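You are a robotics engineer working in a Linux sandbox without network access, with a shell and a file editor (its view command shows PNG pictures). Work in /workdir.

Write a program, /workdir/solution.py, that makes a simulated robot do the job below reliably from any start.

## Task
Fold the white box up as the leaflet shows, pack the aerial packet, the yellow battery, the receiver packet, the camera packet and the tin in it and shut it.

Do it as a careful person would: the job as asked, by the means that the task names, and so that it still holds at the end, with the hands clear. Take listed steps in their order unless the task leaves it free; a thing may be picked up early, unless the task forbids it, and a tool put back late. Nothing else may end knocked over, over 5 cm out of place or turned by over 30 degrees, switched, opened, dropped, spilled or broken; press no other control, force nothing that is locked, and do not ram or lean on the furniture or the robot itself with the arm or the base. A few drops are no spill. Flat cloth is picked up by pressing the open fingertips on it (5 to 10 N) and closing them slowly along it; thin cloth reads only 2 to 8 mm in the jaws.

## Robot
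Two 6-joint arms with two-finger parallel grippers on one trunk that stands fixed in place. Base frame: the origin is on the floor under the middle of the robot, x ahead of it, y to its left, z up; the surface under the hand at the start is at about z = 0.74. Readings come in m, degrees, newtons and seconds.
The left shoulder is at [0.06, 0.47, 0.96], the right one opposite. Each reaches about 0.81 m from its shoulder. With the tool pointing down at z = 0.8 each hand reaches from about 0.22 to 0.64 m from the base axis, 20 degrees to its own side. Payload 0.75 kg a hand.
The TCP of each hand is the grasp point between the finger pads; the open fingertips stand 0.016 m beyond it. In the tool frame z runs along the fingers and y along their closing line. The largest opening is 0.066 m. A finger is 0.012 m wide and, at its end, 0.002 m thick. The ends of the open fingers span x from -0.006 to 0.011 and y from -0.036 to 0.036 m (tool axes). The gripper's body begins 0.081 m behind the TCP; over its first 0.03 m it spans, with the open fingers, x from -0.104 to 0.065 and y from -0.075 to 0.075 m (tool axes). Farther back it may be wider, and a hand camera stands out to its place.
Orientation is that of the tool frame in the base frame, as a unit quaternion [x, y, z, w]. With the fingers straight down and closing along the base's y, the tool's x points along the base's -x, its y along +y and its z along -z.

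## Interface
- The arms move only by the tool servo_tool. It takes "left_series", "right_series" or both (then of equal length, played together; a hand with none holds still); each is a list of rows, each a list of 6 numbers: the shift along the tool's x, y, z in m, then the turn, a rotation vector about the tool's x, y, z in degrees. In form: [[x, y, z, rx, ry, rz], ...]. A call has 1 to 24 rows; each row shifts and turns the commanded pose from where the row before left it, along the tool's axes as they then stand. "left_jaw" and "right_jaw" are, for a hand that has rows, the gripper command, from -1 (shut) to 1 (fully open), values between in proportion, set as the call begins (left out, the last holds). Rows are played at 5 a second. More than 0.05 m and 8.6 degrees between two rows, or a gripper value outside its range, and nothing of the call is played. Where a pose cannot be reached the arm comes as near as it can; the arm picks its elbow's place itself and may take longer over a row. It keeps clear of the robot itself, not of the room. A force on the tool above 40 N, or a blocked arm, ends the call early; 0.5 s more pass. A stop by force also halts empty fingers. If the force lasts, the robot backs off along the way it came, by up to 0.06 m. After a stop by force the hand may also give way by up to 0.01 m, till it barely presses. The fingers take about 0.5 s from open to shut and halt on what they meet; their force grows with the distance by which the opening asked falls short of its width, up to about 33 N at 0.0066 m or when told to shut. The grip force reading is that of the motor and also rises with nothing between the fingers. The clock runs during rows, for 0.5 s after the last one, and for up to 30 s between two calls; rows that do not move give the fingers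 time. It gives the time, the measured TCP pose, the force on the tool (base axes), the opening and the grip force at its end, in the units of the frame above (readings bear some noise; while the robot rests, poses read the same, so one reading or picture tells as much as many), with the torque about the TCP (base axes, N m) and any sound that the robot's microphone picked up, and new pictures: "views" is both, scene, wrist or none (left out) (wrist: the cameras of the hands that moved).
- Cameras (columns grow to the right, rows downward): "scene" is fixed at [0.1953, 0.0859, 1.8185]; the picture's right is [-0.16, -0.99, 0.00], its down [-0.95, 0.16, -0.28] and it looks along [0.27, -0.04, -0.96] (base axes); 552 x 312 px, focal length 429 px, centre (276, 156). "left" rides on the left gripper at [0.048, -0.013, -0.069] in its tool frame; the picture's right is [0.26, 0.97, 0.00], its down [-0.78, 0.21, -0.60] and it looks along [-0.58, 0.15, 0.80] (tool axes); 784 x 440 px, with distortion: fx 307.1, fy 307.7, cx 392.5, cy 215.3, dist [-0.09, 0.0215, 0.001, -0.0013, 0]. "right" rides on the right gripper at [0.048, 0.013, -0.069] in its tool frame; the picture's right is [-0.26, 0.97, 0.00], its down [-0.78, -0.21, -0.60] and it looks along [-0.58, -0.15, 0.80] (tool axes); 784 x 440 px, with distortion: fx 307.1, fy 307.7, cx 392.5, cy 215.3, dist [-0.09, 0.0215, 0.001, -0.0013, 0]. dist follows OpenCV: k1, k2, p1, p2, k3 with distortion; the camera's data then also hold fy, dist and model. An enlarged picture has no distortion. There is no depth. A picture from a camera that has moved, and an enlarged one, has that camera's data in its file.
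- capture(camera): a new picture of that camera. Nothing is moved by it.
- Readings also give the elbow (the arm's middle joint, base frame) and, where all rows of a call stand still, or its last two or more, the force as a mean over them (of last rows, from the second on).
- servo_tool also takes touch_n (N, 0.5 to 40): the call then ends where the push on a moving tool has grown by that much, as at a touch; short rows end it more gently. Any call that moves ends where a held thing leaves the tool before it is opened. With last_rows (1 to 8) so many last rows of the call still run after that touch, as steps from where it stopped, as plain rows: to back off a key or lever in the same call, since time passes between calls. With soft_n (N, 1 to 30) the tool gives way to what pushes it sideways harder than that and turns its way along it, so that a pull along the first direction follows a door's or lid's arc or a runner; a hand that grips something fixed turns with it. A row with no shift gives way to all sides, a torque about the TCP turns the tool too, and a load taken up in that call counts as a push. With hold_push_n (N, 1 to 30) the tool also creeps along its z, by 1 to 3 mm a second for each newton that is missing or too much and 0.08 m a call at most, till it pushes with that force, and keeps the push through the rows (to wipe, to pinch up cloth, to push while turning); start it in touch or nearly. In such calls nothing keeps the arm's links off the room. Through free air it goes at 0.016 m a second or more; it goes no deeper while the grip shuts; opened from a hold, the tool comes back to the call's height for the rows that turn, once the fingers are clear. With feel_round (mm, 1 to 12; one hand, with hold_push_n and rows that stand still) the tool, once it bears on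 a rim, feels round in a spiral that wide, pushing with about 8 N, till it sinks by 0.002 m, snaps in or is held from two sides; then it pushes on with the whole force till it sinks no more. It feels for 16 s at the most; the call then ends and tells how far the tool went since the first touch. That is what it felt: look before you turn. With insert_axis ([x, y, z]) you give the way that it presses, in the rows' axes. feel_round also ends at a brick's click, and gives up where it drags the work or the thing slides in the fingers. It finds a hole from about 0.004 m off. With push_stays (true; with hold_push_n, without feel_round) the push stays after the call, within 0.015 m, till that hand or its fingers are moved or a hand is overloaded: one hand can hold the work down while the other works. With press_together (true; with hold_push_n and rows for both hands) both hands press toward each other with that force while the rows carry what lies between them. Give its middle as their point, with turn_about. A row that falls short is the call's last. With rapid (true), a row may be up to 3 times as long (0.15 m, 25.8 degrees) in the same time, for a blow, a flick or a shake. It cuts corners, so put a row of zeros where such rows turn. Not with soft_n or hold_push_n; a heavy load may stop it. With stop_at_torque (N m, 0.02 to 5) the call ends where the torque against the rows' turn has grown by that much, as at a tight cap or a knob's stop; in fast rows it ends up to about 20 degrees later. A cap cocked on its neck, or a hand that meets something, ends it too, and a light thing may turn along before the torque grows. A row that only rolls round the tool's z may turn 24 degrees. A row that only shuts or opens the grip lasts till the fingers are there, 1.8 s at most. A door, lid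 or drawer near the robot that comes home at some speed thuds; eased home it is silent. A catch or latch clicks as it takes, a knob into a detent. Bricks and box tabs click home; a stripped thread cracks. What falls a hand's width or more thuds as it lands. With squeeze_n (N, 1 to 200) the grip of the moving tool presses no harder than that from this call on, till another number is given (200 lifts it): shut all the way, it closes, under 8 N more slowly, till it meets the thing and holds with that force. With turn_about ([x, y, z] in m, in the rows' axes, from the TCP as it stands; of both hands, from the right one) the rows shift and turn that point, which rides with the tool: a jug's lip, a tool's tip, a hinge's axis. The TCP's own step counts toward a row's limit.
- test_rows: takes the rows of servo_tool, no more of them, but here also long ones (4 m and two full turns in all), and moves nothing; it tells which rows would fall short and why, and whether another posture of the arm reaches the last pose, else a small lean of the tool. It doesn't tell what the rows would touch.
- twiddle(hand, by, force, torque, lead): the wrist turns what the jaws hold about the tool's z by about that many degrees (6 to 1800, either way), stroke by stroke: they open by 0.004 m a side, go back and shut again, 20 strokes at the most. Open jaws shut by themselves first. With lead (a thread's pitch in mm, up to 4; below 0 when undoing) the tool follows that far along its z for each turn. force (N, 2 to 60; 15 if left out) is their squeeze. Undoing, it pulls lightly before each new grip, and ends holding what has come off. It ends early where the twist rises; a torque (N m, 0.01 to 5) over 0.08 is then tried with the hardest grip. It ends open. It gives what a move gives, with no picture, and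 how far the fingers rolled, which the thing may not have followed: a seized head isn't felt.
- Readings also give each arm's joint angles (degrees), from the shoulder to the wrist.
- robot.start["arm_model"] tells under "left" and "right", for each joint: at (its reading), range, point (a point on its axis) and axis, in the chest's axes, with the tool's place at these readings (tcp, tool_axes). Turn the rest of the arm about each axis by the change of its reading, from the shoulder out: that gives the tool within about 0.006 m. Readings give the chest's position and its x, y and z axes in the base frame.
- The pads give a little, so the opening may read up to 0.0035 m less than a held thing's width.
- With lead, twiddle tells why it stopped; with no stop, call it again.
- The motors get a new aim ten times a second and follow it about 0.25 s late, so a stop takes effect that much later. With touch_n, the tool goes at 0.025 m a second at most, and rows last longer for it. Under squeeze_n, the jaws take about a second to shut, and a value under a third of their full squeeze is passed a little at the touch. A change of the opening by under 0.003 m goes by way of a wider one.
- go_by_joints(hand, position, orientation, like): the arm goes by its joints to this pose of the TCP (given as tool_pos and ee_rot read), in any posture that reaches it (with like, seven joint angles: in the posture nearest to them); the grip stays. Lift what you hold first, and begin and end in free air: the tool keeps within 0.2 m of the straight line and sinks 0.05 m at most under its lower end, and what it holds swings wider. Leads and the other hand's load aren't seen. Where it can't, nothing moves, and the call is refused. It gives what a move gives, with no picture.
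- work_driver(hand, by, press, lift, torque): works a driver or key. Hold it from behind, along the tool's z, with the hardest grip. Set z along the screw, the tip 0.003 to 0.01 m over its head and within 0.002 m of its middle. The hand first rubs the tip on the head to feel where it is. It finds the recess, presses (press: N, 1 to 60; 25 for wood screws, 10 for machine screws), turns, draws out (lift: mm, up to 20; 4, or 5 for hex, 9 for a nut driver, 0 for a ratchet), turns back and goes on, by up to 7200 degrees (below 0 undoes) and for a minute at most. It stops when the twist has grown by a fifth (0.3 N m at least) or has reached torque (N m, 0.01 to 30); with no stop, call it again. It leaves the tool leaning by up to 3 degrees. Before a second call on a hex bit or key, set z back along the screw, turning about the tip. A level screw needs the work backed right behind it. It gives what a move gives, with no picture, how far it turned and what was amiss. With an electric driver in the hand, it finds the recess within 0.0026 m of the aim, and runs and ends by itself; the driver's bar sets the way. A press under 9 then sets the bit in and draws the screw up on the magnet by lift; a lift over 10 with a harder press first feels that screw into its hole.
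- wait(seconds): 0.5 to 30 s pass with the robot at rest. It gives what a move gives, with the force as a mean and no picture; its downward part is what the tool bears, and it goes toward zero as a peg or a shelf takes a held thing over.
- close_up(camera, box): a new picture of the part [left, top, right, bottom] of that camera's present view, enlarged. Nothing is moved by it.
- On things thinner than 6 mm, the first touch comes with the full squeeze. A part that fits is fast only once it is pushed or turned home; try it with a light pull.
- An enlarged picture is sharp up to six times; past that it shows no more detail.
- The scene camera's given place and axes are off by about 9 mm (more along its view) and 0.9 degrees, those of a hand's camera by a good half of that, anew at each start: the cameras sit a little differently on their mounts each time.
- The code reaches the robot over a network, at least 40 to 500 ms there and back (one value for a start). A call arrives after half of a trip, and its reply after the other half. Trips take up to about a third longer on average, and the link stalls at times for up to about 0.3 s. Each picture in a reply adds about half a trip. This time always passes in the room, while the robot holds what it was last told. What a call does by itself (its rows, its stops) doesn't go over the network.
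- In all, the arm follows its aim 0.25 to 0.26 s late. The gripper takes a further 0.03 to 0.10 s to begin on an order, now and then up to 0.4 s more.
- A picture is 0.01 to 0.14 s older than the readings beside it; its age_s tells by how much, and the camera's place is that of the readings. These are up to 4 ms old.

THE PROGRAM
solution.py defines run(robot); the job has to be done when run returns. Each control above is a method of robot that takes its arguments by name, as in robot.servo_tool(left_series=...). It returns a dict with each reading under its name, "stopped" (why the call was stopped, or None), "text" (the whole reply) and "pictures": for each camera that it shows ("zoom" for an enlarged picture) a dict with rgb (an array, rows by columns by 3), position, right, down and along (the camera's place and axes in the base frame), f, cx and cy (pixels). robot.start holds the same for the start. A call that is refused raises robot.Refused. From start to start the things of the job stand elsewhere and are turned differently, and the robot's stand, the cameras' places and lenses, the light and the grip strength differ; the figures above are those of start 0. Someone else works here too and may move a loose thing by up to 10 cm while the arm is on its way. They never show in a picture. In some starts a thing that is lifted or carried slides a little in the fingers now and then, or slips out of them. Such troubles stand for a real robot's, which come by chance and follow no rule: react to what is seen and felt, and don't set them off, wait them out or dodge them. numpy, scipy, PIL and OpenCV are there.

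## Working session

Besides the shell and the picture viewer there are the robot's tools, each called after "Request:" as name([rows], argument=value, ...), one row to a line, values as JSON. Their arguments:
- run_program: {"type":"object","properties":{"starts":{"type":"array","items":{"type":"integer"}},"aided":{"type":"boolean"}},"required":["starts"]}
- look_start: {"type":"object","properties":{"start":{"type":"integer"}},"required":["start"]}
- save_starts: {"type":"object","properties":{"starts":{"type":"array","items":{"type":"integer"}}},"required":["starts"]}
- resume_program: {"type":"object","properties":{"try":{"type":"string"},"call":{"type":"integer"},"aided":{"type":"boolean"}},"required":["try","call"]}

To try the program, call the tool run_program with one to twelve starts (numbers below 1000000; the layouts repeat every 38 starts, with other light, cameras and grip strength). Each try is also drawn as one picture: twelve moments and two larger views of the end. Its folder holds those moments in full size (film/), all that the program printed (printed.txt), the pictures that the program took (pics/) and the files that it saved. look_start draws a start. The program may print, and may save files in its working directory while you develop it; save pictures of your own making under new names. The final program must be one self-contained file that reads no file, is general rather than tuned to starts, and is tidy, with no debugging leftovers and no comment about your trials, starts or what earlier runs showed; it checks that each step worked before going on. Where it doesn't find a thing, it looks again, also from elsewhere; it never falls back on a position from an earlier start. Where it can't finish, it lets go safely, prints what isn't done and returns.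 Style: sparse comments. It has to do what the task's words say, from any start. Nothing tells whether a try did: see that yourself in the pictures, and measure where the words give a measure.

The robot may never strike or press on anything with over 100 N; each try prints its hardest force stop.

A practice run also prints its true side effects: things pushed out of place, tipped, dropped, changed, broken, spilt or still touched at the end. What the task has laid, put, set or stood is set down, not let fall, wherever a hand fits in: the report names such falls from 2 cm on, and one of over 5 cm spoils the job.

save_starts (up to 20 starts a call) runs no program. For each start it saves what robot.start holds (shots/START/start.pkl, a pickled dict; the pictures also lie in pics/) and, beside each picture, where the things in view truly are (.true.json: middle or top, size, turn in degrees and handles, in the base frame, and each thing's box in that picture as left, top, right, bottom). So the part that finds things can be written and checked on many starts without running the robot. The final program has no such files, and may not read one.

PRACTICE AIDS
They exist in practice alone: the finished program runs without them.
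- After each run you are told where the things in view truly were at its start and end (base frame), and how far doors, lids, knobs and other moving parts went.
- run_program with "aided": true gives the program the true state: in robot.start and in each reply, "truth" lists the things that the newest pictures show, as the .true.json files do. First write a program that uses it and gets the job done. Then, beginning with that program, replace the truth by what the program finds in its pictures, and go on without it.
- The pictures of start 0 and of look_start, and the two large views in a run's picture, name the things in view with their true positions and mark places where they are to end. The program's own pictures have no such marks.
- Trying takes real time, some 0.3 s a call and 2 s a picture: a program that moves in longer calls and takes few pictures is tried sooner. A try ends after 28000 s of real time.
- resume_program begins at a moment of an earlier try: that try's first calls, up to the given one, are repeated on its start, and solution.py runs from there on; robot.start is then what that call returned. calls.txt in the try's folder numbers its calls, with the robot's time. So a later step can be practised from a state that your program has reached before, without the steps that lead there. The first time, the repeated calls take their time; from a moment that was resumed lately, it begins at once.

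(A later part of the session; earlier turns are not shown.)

```bash
cd /workdir && cat eye.py
```

```text
from box import *

# ---------------------------------------------------------------- seeing

# Colours as log(red / green) and log(green / blue), counted from the table's.
COLOURS = {'table': (0, 0), 'tape': (0.1, 0.07), 'white': (-0.2, -0.3), 'slate': (-0.42, -0.5),
           'aerial packet': (0.73, -0.35), 'yellow battery': (-0.08, 0.6), 'receiver packet': (0.32, 0.28),
           'camera packet': (-0.64, -0.8), 'tin': (-1.1, 0.17)}


class View:
    """A hand camera's picture and its lens. Poses of cameras are in millimetres."""

    def __init__(self, picture, arm):
        self.side, self.joints, self.width = arm.side, arm.joints, arm.width
        self.soft = cv2.GaussianBlur(picture['rgb'].astype(np.float32), (0, 0), 0.7)
        self.focal = np.array([picture['f'], picture.get('fy', picture['f'])])
        self.centre = np.array([picture['cx'], picture['cy']]) - 0.5
        self.dist = np.array(picture.get('dist', np.zeros(5)), float)
        self.open = np.ones(self.soft.shape[:2], np.uint8)

    def project(self, points, pose):
        d = (points - pose[0]) @ pose[1]
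        x, y = np.moveaxis(d[..., :2] / np.maximum(d[..., 2:], 1e-3), -1, 0)
        k1, k2, p1, p2, _ = self.dist
        r = np.minimum(x * x + y * y, 4)
        g = 1 + k1 * r + k2 * r * r
        bent = np.stack([x * g + 2 * p1 * x * y + p2 * (r + 2 * x * x), y * g + p1 * (r + 2 * y * y) + 2 * p2 * x * y], -1)
        return self.centre + self.focal * bent

    def on_level(self, pixel, pose, height):
        K = np.array([[self.focal[0], 0, self.centre[0]], [0, self.focal[1], self.centre[1]], [0, 0, 1]])
        ray = pose[1] @ np.r_[cv2.undistortPoints(np.array([[pixel]], float), K, self.dist)[0, 0], 1]
        return pose[0] + ray * (height - pose[0][2]) / ray[2]

    def mask_fingers(self, mount):
        for s in (-1, 1):
            corners = [(x, s * (self.width * 500 + y), 17 - d) for d in np.linspace(0, 75, 16)
                       for x in (-3 - 0.37 * d, 9 + 0.22 * d) for y in (0.1 * min(d, 35) - 1, 3 + 0.46 * d)]
            outline = np.clip(self.project(np.array(corners), mount), -3000, 3000).astype(np.int32)
            cv2.fillConvexPoly(self.open, cv2.convexHull(outline), 0)
        self.open = cv2.erode(self.open, np.ones((7, 7), np.uint8), borderValue=0)

    @staticmethod
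    def sample(image, pixels):
        at = np.clip(np.round(pixels), 0, np.array(image.shape[1::-1]) - 1).astype(int)
        return image[at[..., 1], at[..., 0]]

    def shows(self, pixels):
        return self.sample(self.open, pixels) > 0

    def chroma(self):
        return -np.diff(np.log(self.soft + 10) + 0.15 * np.square(np.maximum(self.soft - 190, 0) / 55), axis=2)

    def table_colour(self):
        """The chroma of the brown that prevails in the picture."""
        chroma = self.chroma()
        return np.median(chroma[(chroma > [0.08, 0.15]).all(2) & (self.soft[..., 0] > 50)], axis=0)

    def masks(self, tint):
        chroma = self.chroma() - tint
        nearest = np.argmin([np.square(chroma - np.float32(c)).sum(2) for c in COLOURS.values()], axis=0)
        masks = {name: (nearest == i) & (self.soft.max(2) > 20) for i, name in enumerate(COLOURS)}
        masks['table'] |= masks['tape']
        masks['white'] &= self.soft[..., 2] > 1.1 * np.median(self.soft[..., 2][masks['table']])
        return masks

    def across(self, points, along, out, pose):
        """Pixels of edge points, the unit normals there, and how a point's shift moves it along its normal."""
        uv = self.project(points, pose)
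        slopes = np.stack([self.project(points + 0.05 * e, pose) - uv for e in np.eye(3)], -1) / 0.05
        t = np.einsum('nij,nj->ni', slopes, along)
        n = np.c_[t[:, 1], -t[:, 0]] / (np.linalg.norm(t, axis=1)[:, None] + 1e-9)
        n *= np.sign(np.einsum('ni,nij,nj->n', n, slopes, out))[:, None]
        return uv, n, np.einsum('ni,nij->nj', n, slopes)

    def profiles(self, uv, n, reach):
        at = (uv[:, None] + np.arange(-reach, reach + 1)[None, :, None] * n[:, None]).astype(np.float32)
        return cv2.remap(self.soft, at[..., 0], at[..., 1], cv2.INTER_LINEAR, borderMode=cv2.BORDER_REPLICATE)


def peak(score, slope):
    """Per row: the best column, refined on the slope and counted from the middle, and its score."""
    i = np.arange(len(score))
    k = np.clip(score.argmax(1), 2, score.shape[1] - 3)
    k = k - 1 + np.stack([slope[i, k + d] for d in (-1, 0, 1)], 1).argmax(1)
    a, b, c = (slope[i, k + d] for d in (-1, 0, 1))
    return k - score.shape[1] // 2 + np.clip(0.5 * (a - c) / np.minimum(a - 2 * b + c, -1e-6), -1, 1), score.max(1)


def solve(J, miss, weight, prior, offset):
    """One step of weighted least squares against a prior's precision; also the covariance that is left."""
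    cover = np.linalg.inv(J.T @ (J * weight[:, None]) + prior)
    return cover @ (J.T @ (weight * miss) - prior @ offset), cover


def given_mount(side):
    s = SIGN[side]
    return np.array([47.8, 12.7 * s, -68.8]), frame([-0.5767, -0.1532 * s, 0.8025], np.array([-0.2562 * s, 0.9666, 0]))


def find_mount(view):
    """The hand camera's pose in the tool frame, from the outline of the fingers, after the number of points that fit it."""
    given, width = given_mount(view.side), view.width
    points, along, out = [], [], []
    for y in (-1, 1):
        for start, way, length, normal in (((-0.4, 0, 15.8), (1, 0, 0), 7, Z), ((-2.6, 0.2, 13.8), (-0.37, 0.1, -1), 20, -X),
                                           ((8.9, 3.4, 11.8), (0.2, 0.455, -1), 18, X)):
            way = np.array(way) * [1, y, 1]
            points += [np.multiply(start, [1, y, 1]) + [0, y * width * 500, 0] + t * way for t in np.linspace(0, length, 8)]
            along += [way] * 8
            out += [normal] * 8
    points, along, out = np.array(points), np.array(along), np.array(out)
    best, prior = (0, given), np.diag(np.array([5, 4, 6, 0.003, 0.003, 0.005]) ** -2)
    for guess in ((0, 0, 0), (6, 0, 0), (-6, 0, 0), (0, 0, 8), (0, 0, -8)):
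        x = np.r_[guess, 0.0, 0, 0]
        for reach in (35, 25, 15, 10, 6, 4, 4):
            pose = given[0] + x[:3], rexp(x[3:]) @ given[1]
            uv, n, g = view.across(points, along, out, pose)
            grey = view.profiles(uv, n, reach + 2).mean(2)
            miss, score = peak(np.log((grey[:, 4:] + 12) / (grey[:, :-4] + 12)), grey[:, 3:-1] - grey[:, 1:-3])
            J, loose = np.c_[-g, np.cross(g, points - pose[0])], max(0.4, reach / 4 - 1)
            x += solve(J, miss, (score > 0.3) / (loose ** 2 + miss ** 2), prior, x)[0]
        hits = ((score > 0.3) & (abs(miss) < 0.8)).sum()
        best = max(best, (hits, (given[0] + x[:3], rexp(x[3:]) @ given[1])), key=lambda c: c[0])
    return best


NAMES = list(PANELS)


def cut_edges():
    """Points along the blank's cut edges: panel number (twice), place, direction and outward normal."""
    shapes = {name: np.array(panel[3], np.float32) for name, panel in PANELS.items()}
    rows = []
    for i, (name, shape) in enumerate(shapes.items()):
        joined = [shapes[k] for k in PANELS if PANELS[k][0] == name or PANELS[name][0] == k]
        for a, b in zip(shape.astype(float), np.roll(shape, -1, 0).astype(float)):
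            length = np.linalg.norm(b - a)
            t = (b - a) / length
            n = np.array([t[1], -t[0]])
            n *= -cv2.pointPolygonTest(shape, tuple((a + b) / 2 + 0.5 * n), False)
            count = int(length / 5)
            for k in range(count if length > 8 else 0):
                p = a + t * (2 + (length - 4) * (k + 0.5) / count)
                if all(cv2.pointPolygonTest(other, tuple(p + 0.5 * n), True) < -0.7 for other in joined):
                    rows.append([i, i, *p, 0, *t, 0, *n, 0])
    rows += [[0, 0, s * x, y, 0, 1, 0, 0, 0, out, 0] for s in (-1, 1) for x in range(42, 72, 7) for y, out in ((-77.7, 1), (-73, -1))]
    return rows + [[0, 0, s * x, -75.3, 0, 0, 1, 0, s * out, 0, 0] for s in (-1, 1) for x, out in ((37.6, 1), (74.4, -1))]


def crease_edges():
    """The same for either side of each crease, with the number of the panel beyond it in second place."""
    rows = []
    for i, (parent, crease, out, outline) in list(enumerate(PANELS.values()))[1:]:
        along, corners = np.cross(Z, out), np.c_[outline, np.zeros(len(outline))] - [*crease, 0]
        span = corners[corners @ out < 1] @ along
        for t in np.arange(span.min() + 4, span.max() - 3, 7):
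            for pair, way in (((i, NAMES.index(parent)), -out), ((NAMES.index(parent), i), out)):
                rows.append([*pair, *([*crease, 0] + t * along + 0.5 * way), *along, *way])
    return rows


EDGES = np.array(cut_edges() + crease_edges())


def carried(name):
    """The panels that turn with this one."""
    return [name] + [k for child in NAMES if PANELS[child][0] == name for k in carried(child)]


def among(owner, names):
    return np.isin(owner, [NAMES.index(k) for name in names for k in carried(name)])


def outline_masks():
    masks = np.zeros((len(NAMES), 540, 320), np.uint8)
    for mask, name in zip(masks, NAMES):
        cv2.fillPoly(mask, [np.round(np.array(PANELS[name][3]) + [160, 200]).astype(np.int32)], 1)
    return masks


MASKS = outline_masks()


def hidden(points, eye, frames, owners=None):
    """Which points lie behind a panel other than their owners, seen from the eye."""
    covered = np.zeros(len(points), bool)
    for i, (R, p) in enumerate(frames):
        a, b = (eye - p) @ R, (points - p) @ R
        for face in (0.2, CARD - 0.2):
            t = (face - a[2]) / (b[:, 2] - a[2] + 1e-9)
            hit = np.clip(np.round(a[:2] + t[:, None] * (b[:, :2] - a[:2]) + [160, 200]), 0, [319, 539]).astype(int)
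            covered |= (t > 0) & (t < 0.995) & (MASKS[i, hit[:, 1], hit[:, 0]] > 0) & (owners is None or (owners != i).all(1))
    return covered


class Edges:
    """The points of the box's cut edges and outline that a camera should see, for given crease angles."""

    def __init__(self, view, pose, angles, balls, skip=()):
        self.view, self.pose, self.frames = view, pose, [panel_frame(name, angles) for name in NAMES]
        owners, (flat, along, out) = EDGES[:, :2].astype(int), np.split(EDGES[:, 2:], 3, axis=1)
        owner, beyond = owners.T
        turns, shifts = (np.array([f[k] for f in self.frames]) for k in (0, 1))
        R = turns[owner]
        points = np.einsum('nij,nj->ni', R, flat) + shifts[owner]
        far = np.linalg.norm(points - pose[0], axis=1)
        facing, next_facing = ((((pose[0] - points) * turns[k, :, 2]).sum(1) - CARD / 2) / far for k in (owner, beyond))
        points += CARD * (facing > -0.12)[:, None] * R[:, :, 2]
        out = np.where(abs(facing[:, None]) < 0.12, -Z, out)
        shown = ((points - pose[0]) @ pose[1][:, 2] > 0.45 * far) & view.shows(view.project(points, pose)) & ~among(owner, skip)
        shown &= (owner == beyond) | (facing < -0.15) & (next_facing > 0.03)
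        shown[shown] = ~hidden(points[shown], pose[0], self.frames, owners[shown]) & ~behind(points[shown], pose[0], balls)
        self.points, self.owner = points[shown], owner[shown]
        along, out = (np.einsum('nij,nj->ni', R[shown], v[shown]) for v in (along, out))
        self.pixels, self.normals, self.slopes = view.across(self.points, along, out, pose)

    def jacobian(self, moves, names):
        """How the points move across their edges with the camera's moves and with these creases."""
        J = [np.c_[-self.slopes, np.cross(self.slopes, self.points - self.pose[0])] @ moves]
        for name in names:
            R, p = self.frames[NAMES.index(name)]
            axis, pivot = R @ np.cross(PANELS[name][2], Z), R @ [*PANELS[name][1], CARD / 2] + p
            J.append(np.radians((np.cross(axis, self.points - pivot) * self.slopes).sum(1) * among(self.owner, [name]))[:, None])
        return np.hstack(J)

    def measure(self, loose):
        """How far across each edge white card meets brown or, on top of the box, a dark gap; and whether it does."""
        reach = int(2.2 * loose.max()) + 1
        v = self.view.profiles(self.pixels, self.normals, reach + 3) + 6
        blue, brown = v[..., 2], np.log(v[..., 0] / v[..., 2])
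        outer = np.maximum(brown[:, 6:], brown[:, 5:-1])
        slope = (blue[:, 2:-4] - blue[:, 4:-2]) / (blue[:, :-6] + blue[:, 6:])
        edge = (outer - brown[:, :-6] > 0.2) & (blue[:, :-6] > 45) & (blue[:, :-6] > 1.25 * blue[:, 5:-1]) & (v[:, 5:-1, 0] > 40)
        edge |= (self.points[:, 2:] > 30) & (blue[:, :-6] > 80) & (blue[:, :-6] > 2.2 * blue[:, 4:-2])
        near = np.exp(-0.125 * (np.arange(-reach, reach + 1) / loose[:, None]) ** 2)
        miss, score = peak(np.where(edge & (near > 0.5), np.minimum(slope, 0.25), 0) * near, slope)
        return miss, score > 0.05

    def support(self, loose=2.5):
        """How well the picture bears these edges out; here a sharp step of any kind counts for something."""
        if len(self.points) < 8:
            return 0
        miss, found = self.measure(np.full(len(self.points), loose))
        v = np.log(self.view.profiles(self.pixels, self.normals, 5)[..., 2] + 12)
        step = (abs(v[:, 2:] - v[:, :-2]) * np.exp(-0.5 * (np.arange(-4, 5) / loose) ** 2)).max(1)
        sharp = np.clip((step - 0.08) / 0.15, 0, 1) * (self.points[:, 2] > 8)
        return (np.maximum(found * np.exp(-0.5 * (miss / loose) ** 2), 0.7 * sharp) - 0.3).sum()


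class Fit:
    """Fits the box's edges to a picture.

    place(x) is the camera's pose in the box frame after a change x of some unknowns, whose covariance is cover;
    doubt gives the spread of each crease angle that is to be found as well; guess is a camera pose to begin from."""

    def __init__(self, view, place, cover, angles, doubt, balls, guess=None, skip=()):
        self.angles, self.free = dict(angles), list(doubt)
        n = len(cover)
        before = np.diag(np.r_[np.zeros(n), np.square([doubt[k] for k in self.free])])
        before[:n, :n] = cover
        prior, x = np.linalg.inv(before), np.zeros(len(before))
        self.share, self.count, self.good = 0, 0, False
        for scale in (() if guess is None else (None,) * 3) + (1, 1, 0.7, 0.5, 0.3, 0.2, 0.1, 0.05, 0, 0):
            self.pose = place(x[:n])
            if scale in (None, 1):
                moves = np.array([np.r_[p - self.pose[0], rlog(R @ self.pose[1].T)]
                                  for p, R in map(place, x[:n] + np.eye(n) * 0.01)]).T / 0.01
            self.edges = edges = Edges(view, self.pose, self.angles, balls, skip)
            if len(edges.points) < 8:
                return
            J = edges.jacobian(moves, self.free)
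            if scale is None:
                miss = ((view.project(edges.points, guess) - edges.pixels) * edges.normals).sum(1)
                x += solve(J, miss, np.full(len(J), 0.002), prior, x)[0]
                continue
            spread = np.sqrt(((J @ before) * J).sum(1))
            loose = np.hypot(np.minimum(scale * spread, 20 if guess is None else 10 * scale), 1.5)
            miss, found = edges.measure(loose)
            step = np.zeros(len(x))
            for _ in range(4):
                step, after = solve(J, miss, 0.3 * found / ((0.45 * loose) ** 2 + (miss - J @ step) ** 2), prior, x)
            x += step
            self.angles.update({k: angles[k] + v for k, v in zip(self.free, x[n:])})
        self.hits = found & (abs(miss - J @ step) < 1.5)
        self.share, self.count = self.hits.mean(), self.hits.sum()
        self.good = self.share > 0.3 and self.count > 10
        self.change, self.cover = x[:n], after[:n, :n]


def behind(points, eye, balls):
    """Which points lie behind one of the balls, seen from the eye."""
    sight, centres = points - eye, balls[:, :3] - eye
    t = np.clip(sight @ centres.T / np.square(sight).sum(1)[:, None], 0, 1)
    return (np.linalg.norm(t[..., None] * sight[:, None] - centres, axis=2) < balls[:, 3]).any(1)


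CELL = 4
GRID = np.stack(np.meshgrid(np.arange(0, 900, CELL), np.arange(-700, 700, CELL), [TABLE * 1000], indexing='ij'), -1)[:, :, 0]
WITHIN = (abs(GRID[..., 0] - 400) < 180) & (abs(GRID[..., 1]) < 280)


def from_above(view, pose, mask):
    """A mask of the picture, laid on the table."""
    pixels = view.project(GRID, pose)
    return view.sample(mask, pixels) & view.shows(pixels) & ((GRID - pose[0]) @ pose[1][:, 2] > 0)


def outlines(angles):
    """Each panel's corners in the box frame."""
    frames = {name: panel_frame(name, angles) for name in NAMES}
    return {name: np.array([(x, y, CARD / 2) for x, y in PANELS[name][3]]) @ R.T + p for name, (R, p) in frames.items()}


def match_outline(white, brown, shapes, eye, centre, yaws):
    """The place and turn at which the shapes, seen from the eye, part white from brown best."""
    best, half = (-np.inf, None), 90
    signed = white.astype(np.float32) - brown
    for yaw in yaws:
        mask = np.zeros((2 * half + 1,) * 2, np.float32)
        for shape in shapes:
            corners = shape @ rz(yaw).T + centre
            corners = eye + (corners - eye) * ((centre[2] - eye[2]) / (corners[:, 2] - eye[2]))[:, None]
            cv2.fillPoly(mask, [np.round((corners - centre)[:, 1::-1] / CELL + half).astype(np.int32)], 1)
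        score = cv2.filter2D(signed, -1, mask - cv2.GaussianBlur(mask, (0, 0), 4), borderType=cv2.BORDER_CONSTANT)
        score -= cv2.filter2D(brown.astype(np.float32), -1, 0.05 * mask, borderType=cv2.BORDER_CONSTANT)
        i = np.unravel_index(np.where(WITHIN, score, -np.inf).argmax(), score.shape)
        best = max(best, (score[i], np.r_[GRID[i][:2], yaw]), key=lambda c: c[0])
    return best[1]


SIZES = {'aerial packet': (96, 24, 22), 'yellow battery': (64, 30, 21), 'receiver packet': (54, 38, 20),
         'camera packet': (48, 36, 22), 'tin': (43, 43, 22)}
BEARINGS = np.array([(cos(a), sin(a)) for a in range(0, 360, 15)])


class Thing:
    """One of the things to pack: its middle (mm, base frame), the turn of its length, and its size as it lies."""

    def __init__(self, name, centre, yaw, size):
        self.name, self.centre, self.yaw, self.size = name, np.array(centre, float), yaw, np.array(size, float)
        self.round = name == 'tin' and size[0] == size[1]

    def corners(self):
        flat = BEARINGS if self.round else [(1, 1), (-1, 1), (-1, -1), (1, -1)]
        return np.array([(x, y, z) for z in (-1, 1) for x, y in flat]) * self.size / 2 @ rz(self.yaw).T + self.centre

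    def edges(self):
        top = np.split(self.corners(), 2)[1]
        return top if self.round else np.linspace(top, np.roll(top, 1, 0), 10)[1:].reshape(-1, 3)

    def covers(self, point):
        return (abs((point - self.centre) @ rz(self.yaw))[:2] < self.size[:2] / 2).all()


def fit_thing(name, view, pose, outline, level):
    """The thing whose outline comes nearest to a patch of its colour, and the misfit in millimetres."""
    length, width, height = SIZES[name]
    extent = (outline @ BEARINGS.T).max(0)
    best = (np.inf, None)
    for handicap, size in ((0, (length, width, height)), (0.7, (length, height, width))):
        middle = view.on_level(outline.mean(0), pose, level + size[2] / 2)
        scale = (middle - pose[0]) @ pose[1][:, 2] / view.focal[0]

        def misses(x):
            corners = Thing(name, middle + [x[0], x[1], 0], x[2], size).corners()
            return np.r_[((view.project(corners, pose) @ BEARINGS.T).max(0) + x[3] - extent) * scale, x[3] * scale]

        def evenness(yaw):
            miss = misses([0, 0, yaw, 0])[:-1]
            return np.square(miss + np.roll(miss, len(miss) // 2)).sum()

        found = least_squares(misses, [0, 0, min(range(0, 180, 12), key=evenness), 0], diff_step=0.01, max_nfev=20)
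        thing = Thing(name, middle + [*found.x[:2], 0], found.x[2], size)
        best = min(best, (handicap + math.sqrt(np.square(found.fun).mean()), thing), key=lambda c: c[0])
    return best


# For each: its depth, width and height, how far it leans back, and a corner and two sides of the white sheet on it.
PROPS = {'leaflet': ((200, 420, 297), 27, [(0, -210, 0), (0, 420, 0), (0, 0, 297)]),
         'parcel': ((220, 300, 150), 0, [(4, -94, 150), (4, 114, 0), (77, -3, 0)])}


class Prop:
    """A block on the table that is not to be touched. Its place is the middle of its front foot (mm, base frame) and its turn."""

    def __init__(self, name, place):
        self.name, self.place = name, np.array(place, float)
        self.size, lean, self.sheet = map(np.array, PROPS[name])
        self.R, self.foot = rz(place[2]) @ ry(lean), np.r_[place[:2], 1000 * TABLE]

    def border(self):
        """Points just outside and just inside the edge of its sheet, counted from its foot."""
        corner, a, b = self.sheet
        t = np.linspace(0.06, 0.94, 14)[:, None]
        edges = [(corner + t * u + far * v, (2 * far - 1) * unit(v)) for u, v in ((a, b), (b, a)) for far in (0, 1)]
        offsets = np.tile([7, 3], 7)[:, None]
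        return np.array([np.vstack([points + s * offsets * out for points, out in edges]) for s in (1, -1)]) @ self.R.T

    def front(self):
        """The line that fingertips have to stay short of, as the hand is wider higher up."""
        return (self.foot + 72 * self.R[:, 2] - 33 * X + np.linspace(-0.5, 0.5, 60)[:, None] * self.size[1] * self.R[:, 1])[:, :2]

    def distance(self, points):
        local = (points - self.foot) @ self.R - self.size * [0.5, 0, 0.5]
        beyond = abs(local) - self.size / 2
        return np.linalg.norm(np.maximum(beyond, 0), axis=-1) + np.minimum(beyond.max(-1), 0)


class World:
    """What is known of the arms' joint offsets, the box's place and angles, and the things around it."""

    PARTS = {'left': slice(0, 6), 'right': slice(6, 12)}

    def __init__(self, rig):
        self.rig = rig
        self.state = np.r_[np.zeros(12), 400, 0, 0]
        self.cover = np.diag(np.square([0.7, 0.7, 0.7, 2.5, 2, 2.5] * 2 + [1, 1, 1]))
        self.angles = dict.fromkeys(NAMES, 0.0)
        self.mirror = np.eye(3)
        self.mounts, self.clearest, self.tints, self.things = {}, {}, {}, {}

    @property
    def place(self):
        return self.state[12:]

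    @property
    def origin(self):
        return np.r_[self.place[:2], TABLE * 1000]

    @property
    def R(self):
        return rz(self.place[2]) @ self.mirror

    def to_base(self, points):
        return self.origin + np.asarray(points, float) @ self.R.T

    def to_box(self, points):
        return (points - self.origin) @ self.R

    def loosen(self, shift, turn):
        """The box may have moved by about so many millimetres and degrees."""
        self.cover[12:, 12:] += np.diag(np.square([shift, shift, turn]))

    def shift_contents(self, before):
        """The things in the box have come along with it from its former place."""
        for thing in self.things.values():
            local = (thing.centre - [*before[:2], 0]) @ rz(before[2])
            if self.angles['front'] > 45 and (abs(local[:2]) < [100, 80]).all():
                thing.centre, thing.yaw = rz(self.place[2]) @ local + [*self.place[:2], 0], thing.yaw + self.place[2] - before[2]

    def camera(self, view, state=None):
        p, R = forward(view.side, view.joints + (self.state if state is None else state)[self.PARTS[view.side]])
        mount = self.mounts[view.side]
        return p * 1000 + R @ mount[0], R @ mount[1]

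    def in_box(self, pose, place):
        turn = self.mirror @ rz(place[2]).T
        return turn @ (pose[0] - [*place[:2], TABLE * 1000]), turn @ pose[1]

    def fit(self, view, doubt=None, angles=None, guess=None, skip=()):
        def place(x):
            state = self.state + x[:15]
            p, R = self.camera(view, state)
            return self.in_box((p + x[15:18], rexp(np.radians(x[18:])) @ R), state[12:])

        cover = np.diag(np.square([0] * 15 + [0.7] * 3 + [0.25] * 3))
        cover[:15, :15] = self.cover
        return Fit(view, place, cover, {**self.angles, **(angles or {})}, doubt or {}, self.other_hand(view), guess, skip)

    def other_hand(self, view):
        return np.c_[self.to_box(1000 * view.balls[:, :3]), 1000 * view.balls[:, 3]]

    def scan(self, view, options):
        """The fit for the best of some options for crease angles; those near what was expected count a little more."""
        def surprise(angles):
            return 0.08 * sum(abs(angles[name] - self.angles[name]) for name in names)

        names, balls = list(options[0]), self.other_hand(view)
        fixed = self.fit(view, skip=names)
        if fixed.count < 30:
            fixed = self.fit(view, dict.fromkeys(names, 4))
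        options = options + [{name: self.angles[name] for name in names}]
        best = sorted(options, key=lambda o: surprise(o) - Edges(view, fixed.pose, {**self.angles, **o}, balls).support())[:3]
        fits = [self.fit(view, dict.fromkeys(names, 3), option, fixed.pose) for option in best]
        return max(fits, key=lambda fit: fit.edges.support(1.5) - surprise(fit.angles))

    def accept(self, fit):
        self.state, self.cover = self.state + fit.change[:15], fit.cover[:15, :15]
        self.angles.update(fit.angles)
        for side, arm in self.rig.arms.items():
            arm.correct(self.state[self.PARTS[side]])

    def search(self, view):
        """Where the box seems to lie in a wide view, whatever was thought before."""
        pose, masks = self.camera(view), view.masks(self.tints[view.side])
        shapes = [shape @ self.mirror for shape in outlines(self.angles).values()]
        white, brown = (from_above(view, pose, masks[k]) for k in ('white', 'table'))
        rough = match_outline(white, brown, shapes, pose[0], self.origin, range(-90, 90, 6))
        return match_outline(white, brown, shapes, pose[0], np.r_[rough[:2], TABLE * 1000], rough[2] + np.arange(-4, 5, 2))

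    def footprint(self, place, margin):
        """The cells of the table within a margin of the box, if it lay at this place."""
        mask = np.ones(GRID.shape[:2], np.uint8)
        for shape in outlines(self.angles).values():
            corners = (shape @ (rz(place[2]) @ self.mirror).T)[:, :2] + place[:2] - GRID[0, 0, :2]
            cv2.fillPoly(mask, [np.round(corners[:, ::-1] / CELL).astype(np.int32)], 0)
        return cv2.distanceTransform(mask, cv2.DIST_L2, 5) * CELL < margin

    def spot_prop(self, name, views):
        """The prop whose sheet shows best as white within brown, and the length of border (in points) that bears it out."""
        def scores(feet, yaw):
            points, total = feet[:, None, None] + Prop(name, (0, 0, yaw)).border(), 0
            for view, brown in zip(views, browns):
                pixels = view.project(points, self.camera(view))
                outside, inside = np.moveaxis(view.sample(brown, pixels), 1, 0)
                total += ((np.clip(outside - inside, -0.25, 0.25) / 0.25 - 0.2) * view.shows(pixels).all(1)).sum(1)
            return total

        def best(xs, ys, yaws):
            feet = np.array([(x, y, 1000 * TABLE) for x in xs for y in ys])
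            table = np.array([scores(feet, yaw) for yaw in yaws])
            i, j = np.unravel_index(table.argmax(), table.shape)
            return Prop(name, (*feet[j, :2], yaws[i])), table.max()

        browns, fine = [view.chroma().sum(2) for view in views], np.arange(-8, 9, 2)
        x, y, yaw = best(np.arange(490, 780, 8), np.arange(-560, 561, 8), np.arange(-24, 25, 4))[0].place
        return best(x + fine, y + fine, yaw + fine / 2)

    def spot_things(self, view):
        """The things that show whole in a picture."""
        pose, masks, seen = self.camera(view), view.masks(self.tints[view.side]), {}
        for name in SIZES:
            mask = cv2.morphologyEx(masks[name].astype(np.uint8), cv2.MORPH_OPEN, np.ones((2, 2), np.uint8), anchor=(0, 0))
            mask = masks[name] & (cv2.dilate(mask, np.ones((3, 3), np.uint8)) > 0)
            count, labels, stats, _ = cv2.connectedComponentsWithStats(cv2.dilate(mask.astype(np.uint8), np.ones((5, 5), np.uint8)))
            fits = []
            for i in 1 + np.argsort(-stats[1:, cv2.CC_STAT_AREA])[:3]:
                outline = cv2.convexHull(np.argwhere(mask & (labels == i))[:, ::-1].astype(np.int32))[:, 0].astype(float)
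                if cv2.contourArea(outline.astype(np.float32)) > 150 and view.shows(outline).all():
                    x, y, _ = self.to_box(view.on_level(outline.mean(0), pose, TABLE * 1000 + 12))
                    fits.append(fit_thing(name, view, pose, outline, TABLE * 1000 + CARD * (abs(x) < 100 and -80 < y < 280)))
            fits = [f for f in fits if min(np.linalg.norm(f[1].centre - 1000 * p) for p in SHOULDER.values()) < 800]
            misfit, thing = min(fits, key=lambda c: c[0], default=(np.inf, None))
            if misfit < 2.6:
                seen[name] = thing
        return seen
```

```bash
cd /workdir && cat hand.py
```

```text
from eye import *

# ---------------------------------------------------------------- the hands at the box

def shovel(out, lean, tilt, along):
    """A tool that closes across an edge; it leans outward by lean and points along the edge by tilt."""
    return spin(np.cross(Z, out), lean) @ pointing(azimuth(along), tilt)


def within_reach(side, pose, bend=38):
    q = inverse(side, pose)
    return q is not None and q[2] > bend and (q > LIMITS[:, 0] + 4).all() and (q < LIMITS[:, 1] - 4).all()


def drawn_in(side, pose):
    """The pose, or the nearest one toward the shoulder that the arm reaches."""
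    inward = unit((SHOULDER[side] - pose[0]) * [1, 1, 0])
    poses = ((pose[0] + d * inward, pose[1]) for d in np.arange(0, 0.2, 0.005))
    return next((p for p in poses if within_reach(side, p)), pose)


def choices(ranges):
    return [dict(zip(ranges, values)) for values in itertools.product(*ranges.values())]


class Bench:
    """Both hands at work. Places (mm), turns and forces are in the box frame unless called base."""

    def __init__(self, robot):
        self.rig = Rig(robot)
        self.world = World(self.rig)
        self.holder, self.held, self.wanted, self.down = None, None, 0, 0
        self.overviews, self.nearest = [], 240

    def arm(self, end):
        """The arm at the lid's end (1) or at the front end (-1)."""
        return self.rig.arms['left' if end * self.world.mirror[1, 1] > 0 else 'right']

    def other(self, arm):
        return self.rig.other(arm)

    def corner(self, R, facing, width):
        """In the tool frame: the shut fingertips, or the lowest corner of the pad that faces this way."""
        if facing is None:
            return TIP
        side = -np.sign(R[:, 1] @ self.world.R @ facing)
        return TIP + [0.005 * np.clip(-10 * R[2, 0], -1, 1), side * width / 2000, 0]

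    def pose(self, point, R, facing=None, width=OPEN, load=(0, 0, 0)):
        R = self.world.R @ R @ self.world.mirror
        return self.world.to_base(point) / 1000 - R @ self.corner(R, facing, width), R, self.world.R @ load

    def where(self, arm, facing=None):
        p, R = arm.pose
        return self.world.to_box(1000 * (p + R @ self.corner(R, facing, 1000 * arm.width)))

    def felt(self, arm):
        return arm.feel() @ self.world.R

    def move(self, paths, brace=None, **options):
        """A move, while the holding hand pushes sideways by brace. Card that leaves the jaws is no reason to stop."""
        paths = {a: path if isinstance(path, list) else [path] for a, path in paths.items()}
        for _ in range(10):
            if self.holder:
                load = self.world.R @ ((0, 0, 0) if brace is None else brace) - self.down * Z
                paths[self.holder] = [(*self.held, load)]
            stop = self.rig.move(paths, **options)
            if stop is None:
                missing = self.wanted - self.holder.feel()[2] if self.holder else 0
                self.down = np.clip(self.down + 0.6 * missing * (not -5 < missing < 3), 5, 40)
                return
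            self.nearest += 5 * ('body' in stop)
            if 'left the tool' not in stop:
                break
            paths = {a: path[int(np.argmin([gap(a.pose, p)[0] for p in path])):] for a, path in paths.items()}
        raise Trouble(stop)

    def press(self, paths, **options):
        self.move(paths, **{'step': 0.008, 'free': False, **options})

    def rise(self, arm, height=130):
        short = TABLE + height / 1000 - arm.goal[0][2]
        if short > 0.01:
            self.move({arm: drawn_in(arm.side, (arm.goal[0] + short * Z, arm.goal[1]))})

    def travel(self, arm, pose, width=None):
        self.rise(arm, 100)
        if self.rig.apart(arm, pose) < 0.01 and not self.holder:
            self.park(self.other(arm))
        self.rig.travel(arm, pose)
        if width is not None and abs(1000 * arm.width - width) > 2:
            self.move({arm: pose}, jaws={arm: width}, rest=2)

    def park(self, *arms):
        for arm in arms:
            if arm is self.holder:
                self.let_go()
            if gap(arm.goal, REST[arm.side])[0] > 0.01:
                self.travel(arm, REST[arm.side])

    def hold(self, arm, point, R, force=22):
        """Holds the box down with shut fingertips."""
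        self.wanted = force
        if self.holder is not arm or np.linalg.norm(self.where(arm)[:2] - point) > 9:
            self.park(self.other(arm))
            self.let_go()
            self.travel(arm, self.pose([*point, 120], R), 0)
            self.move({arm: [self.pose([*point, z], R) for z in (40, 11)]}, step=0.02)
            self.holder, self.held, self.down = arm, self.pose([*point, 5], R)[:2], 0.55 * force
        for _ in range(7):
            self.press({})
            if arm.feel()[2] > force - 3:
                return
        raise Trouble('the card was not felt under the holding hand')

    def let_go(self):
        if self.holder:
            arm, up = self.holder, (self.held[0] + 0.1 * Z, self.held[1])
            if self.rig.apart(arm, up) < 0.06:
                self.park(self.other(arm))
            self.holder = None
            self.move({arm: [self.held, up]}, step=0.02)

    def retreat(self):
        """Takes both hands off whatever they touch, backward along the fingers and up; the holding hand last."""
        for arm in sorted(self.rig.arms.values(), key=lambda a: a is self.holder):
            p, R = arm.pose
            if p[2] < TABLE + 0.12:
                self.rig.move({arm: (p, R)}, jaws={arm: 1000 * arm.width + 10 * (arm is not self.holder)}, rest=2, squeeze_n=200)
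                back = p - 0.04 * R[:, 2]
                way = back, np.r_[back[:2], max(back[2], TABLE + 0.14)]
                self.rig.move({arm: [drawn_in(arm.side, (point, R)) for point in way]}, step=0.015)
        self.holder = None

    def attempt(self, action):
        """Whether the action ran through; if not, the hands are taken off."""
        try:
            action()
            return True
        except Trouble as trouble:
            print('Trying again:', trouble)
            self.retreat()
            self.world.loosen(5, 2)
            return False

    def insist(self, action):
        if not (self.attempt(action) or self.attempt(action)):
            action()

    # ------------------------------------------------------------ looking

    def shoot(self, arm):
        self.rig.wait(0.6)
        view = View(self.rig.robot.capture(camera=arm.side)['pictures'][arm.side], arm)
        other = self.other(arm)
        view.balls = hull(other.side, other.pose, other.width)
        view.mask_fingers(self.world.mounts.get(arm.side) or given_mount(arm.side))
        return view

    def gaze(self, arm, target, distance, turn, sight=21):
        """The pose from which a point (base frame) shows above the open fingers; turn(more) leans more to reach farther."""
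        eye = (self.world.mounts.get(arm.side) or given_mount(arm.side))[0]
        for farther, more in itertools.product((0, 50, 100), range(0, 40, 4)):
            R = turn(more)
            pose = (target - R @ (eye + (distance + farther) * ry(-sight) @ Z)) / 1000, R
            if within_reach(arm.side, pose) and self.rig.leeway(arm.side, pose, OPEN / 1000) > 0.02:
                return pose
        raise Trouble('no place to look from')

    def bearing(self, arm, point):
        return azimuth(point / 1000 - SHOULDER[arm.side])

    def wide_view(self, arm, target):
        inward = SIGN[arm.side] * X
        self.travel(arm, self.gaze(arm, np.r_[target, 1000 * TABLE], 430, lambda more: spin(inward, 4 + more) @ pointing(0, -14)), OPEN)
        return self.shoot(arm)

    def top_view(self, end, target, distance=240):
        arm, toward = self.arm(end), azimuth(self.world.R @ Y * -end)
        self.travel(arm, self.gaze(arm, self.world.to_base(target), distance, lambda more: pointing(toward, more), 15), OPEN)
        return self.shoot(arm)

    def track(self, view, options=None, moved=(2, 0.7), share=0):
        """Updates the box's place, and picks among options for its angles, from a picture; False if it does not fit."""
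        self.world.loosen(*moved)
        fit = self.world.scan(view, options) if options else self.world.fit(view)
        if not fit.good or fit.share < share:
            return False
        self.world.accept(fit)
        return True

    def look(self, arm, options=None):
        if not self.track(self.shoot(arm), options):
            raise Trouble('the box is not where it was')

    def find_box(self, arm, mirrors=None):
        """Searches the table for the box; returns the picture that showed it."""
        world = self.world
        self.park(self.other(arm))
        for x, y in ((400, 0), (340, 90), (460, 40)):
            view = self.wide_view(arm, (x, -y * SIGN[arm.side]))
            self.adjust_camera(view)
            fits, before = [], (world.state.copy(), world.cover.copy())
            for mirror in mirrors or [world.mirror]:
                world.mirror = mirror
                place = world.search(view)
                world.state[12:] = place
                world.loosen(60, 20)
                fits.append((world.fit(view, guess=world.in_box(world.camera(view), place)), mirror, place))
                world.state, world.cover = before[0].copy(), before[1].copy()
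            fit, world.mirror, place = max(fits, key=lambda c: c[0].count * c[0].share)
            if fit.good and fit.count > 50:
                world.state[12:] = place
                world.accept(fit)
                return view
        raise Trouble('the box was not found')

    def adjust_camera(self, view):
        """Learns the table's colour and, from the clearest picture of the fingers, how the camera sits."""
        world = self.world
        if view.side not in world.tints:
            world.tints[view.side], world.clearest[view.side] = view.table_colour(), 0
            world.mounts[view.side] = given_mount(view.side)
        clearness, mount = find_mount(view)
        if clearness > world.clearest[view.side]:
            world.clearest[view.side], world.mounts[view.side] = clearness, mount

    def calibrate(self):
        """Finds the flat blank, and learns from it where the hands truly are."""
        world, arms, self.overviews = self.world, list(self.rig.arms.values()), []
        self.move({arm: arm.goal for arm in arms}, jaws=dict.fromkeys(arms, OPEN), rest=2)
        for arm in arms[::-1]:
            state, cover = world.state.copy(), world.cover.copy()
            views = [self.find_box(arm, None if self.overviews else [np.diag([1.0, m, 1]) for m in (1, -1)])]
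            end = 1 if arm is self.arm(1) else -1
            for across, height, tilt in ((0, 150, 8), (-45, 80, 20), (50, 70, 10)):
                point = np.array([across, 60 + 125 * end, height], float)
                point += max(0, 300 - world.to_base(point)[0]) * X
                self.travel(arm, drawn_in(arm.side, self.pose(point, pointing(-90 * end, tilt))))
                views.append(self.shoot(arm))
                self.adjust_camera(views[-1])
                if not self.track(views[-1], moved=(0, 0)):
                    views = [self.find_box(arm)]
            if world.clearest[arm.side] < 36:
                raise Trouble('the fingers do not show in their camera')
            # With the camera's seat settled, the pictures are fitted anew.
            guesses = [world.in_box(world.camera(view), world.place) for view in views]
            world.state[:12], world.cover = state[:12], cover
            if self.overviews and np.linalg.norm(world.place - state[12:]) < 30:
                world.state[12:] = state[12:]
            else:
                world.loosen(60, 20)
            for fit in (world.fit(view, guess=guess) for view, guess in zip(views, guesses)):
                if fit.good:
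                    world.accept(fit)
            self.overviews.append(views[0])

    def find_props(self, views):
        found = [self.world.spot_prop(name, self.overviews + views) for name in PROPS]
        self.rig.props = [prop for prop, support in found if support > 8]

    def survey(self, end, target, options=None, share=0.4):
        """Measures the box's place, and the angles of some creases, from above."""
        if any(self.track(self.top_view(end, target, distance), options, (3, 1), share) for distance in (240, 300)):
            return
        self.attempt(lambda: self.find_box(self.arm(end)))
        if not self.track(self.top_view(end, target, 270), options, (3, 1)):
            raise Trouble('the folds could not be made out')

    def locate(self):
        """Measures the box's place. Once the front wall stands it is seen from within: from without, its foot and rim look alike."""
        arm, before = self.arm(-1), self.world.place.copy()
        if self.world.angles['front'] > 84:
            self.travel(arm, drawn_in(arm.side, self.pose([0, -50, 130], pointing(-90, -20))), OPEN)
            view = self.shoot(arm)
        else:
            view = self.top_view(-1, [0, -60, 0], 280)
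        if not self.track(view, moved=(5, 1.5), share=0.4):
            self.find_box(arm)
        self.world.shift_contents(before)

    # ------------------------------------------------------------ sliding the box

    def home(self, x=398):
        return np.array([x, -67 * self.world.mirror[1, 1], 0])

    def room_behind(self, points, margin):
        """How far from the robot the box may lie before these points of it come near a prop."""
        points = np.asarray(points, float)[:, :2] @ self.world.mirror[:2, :2] + self.home(0)[:2]
        apart = np.reshape([prop.front() for prop in self.rig.props], (-1, 1, 2)) - points
        return apart[..., 0][abs(apart[..., 1]) < margin + 10].min(initial=1000) - margin

    def station(self, near, far, along=(0, 0), ease=0):
        """Has the box lie square and where the fingers can work from -near to far across it, at these places along it."""
        card = np.vstack([np.linspace(shape, np.roll(shape, 1, 0), 8).reshape(-1, 3) for shape in outlines(self.world.angles).values()])
        work = [(far, y) for y in np.linspace(*along, 12)]
        most = min(558 - far, 420, self.room_behind(work, 28), self.room_behind(card, 5))
        least = min(self.nearest + near, most - 12)
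        goal = self.home(np.clip(398, least + 6, most - 6))
        for attempt in range(7):
            x, y, yaw = self.world.place
            slack = ease + max(0, attempt - 3)
            if least - 2 * slack <= x <= most + 2 * slack and abs(y - goal[1]) < 11 + 2 * slack and abs(yaw) < 3 + slack:
                return
            self.slide(goal)
        raise Trouble('the box could not be slid into place')

    def free_spot(self):
        """A bare place on the floor of the box."""
        world = self.world
        taken = np.vstack([world.to_box(thing.edges())[:, :2] for thing in world.things.values()])
        spots = np.array([(x, y) for x in range(-40, 41, 2) for y in range(-30, 1, 5)])
        room = np.linalg.norm((spots[:, None] - taken) * [1, 0.7], axis=2).min(1)
        room[[any(thing.covers(world.to_base([*spot, 0])) for thing in world.things.values()) for spot in spots]] = 0
        return spots[(np.minimum(room, 20) - 0.03 * abs(spots - [0, -15]).sum(1)).argmax()]

    def slide(self, goal):
        """Drags the box by two fingertips, as far apart as its flat parts allow."""
        world, spots = self.world, {}
        self.let_go()
        for end, y, wide in ((1, *((302, 55) if world.angles['flap'] < 6 else (245, 45))), (-1, -160, 65)):
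            arm = self.arm(end)
            point = np.array([np.clip(385 - world.to_base([0, y, 0])[0], -wide, wide), y, 0])
            spots[arm] = point, pointing(self.bearing(arm, world.to_base(point)), 10)
        if world.angles['front'] > 6:
            spots[self.arm(-1)] = np.r_[self.free_spot(), 0], pointing(azimuth(world.R @ -Y), -20)

        def poses(place, height, pushes):
            turn = rz(place[2]) @ world.mirror
            return {arm: ((np.r_[place[:2], 1000 * TABLE + height] + turn @ point) / 1000 - R @ TIP, R, -pushes[arm] * Z)
                    for arm, (point, R) in spots.items()}

        start, pushes = world.place.copy(), dict.fromkeys(spots, 0.0)
        for arm, pose in poses(start, 100, pushes).items():
            self.travel(arm, pose, 0)
        self.move(poses(start, 12, pushes), step=0.02)
        pushes = dict.fromkeys(spots, 6.0)
        world.loosen(*(0.15 * np.array([np.linalg.norm((goal - start) * [1, 1, 3]), abs(goal - start)[2]]) + [4, 1]))
        for t in np.linspace(0, 1, 2 + int(np.linalg.norm((goal - start) * [1, 1, 4]) / 15)):
            world.state[12:] = start + t * (goal - start)
            self.press(poses(world.place, 4, pushes), step=0.006)
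            for arm in spots:
                pushes[arm] = np.clip(pushes[arm] + 0.5 * (12 - arm.feel()[2]), 5, 16)
            if max(np.linalg.norm(arm.force) for arm in spots) > 30:
                break
        world.shift_contents(start)
        self.move(poses(world.place, 100, dict.fromkeys(spots, 0.0)), step=0.02)
        self.park(self.arm(1))
        self.locate()
```

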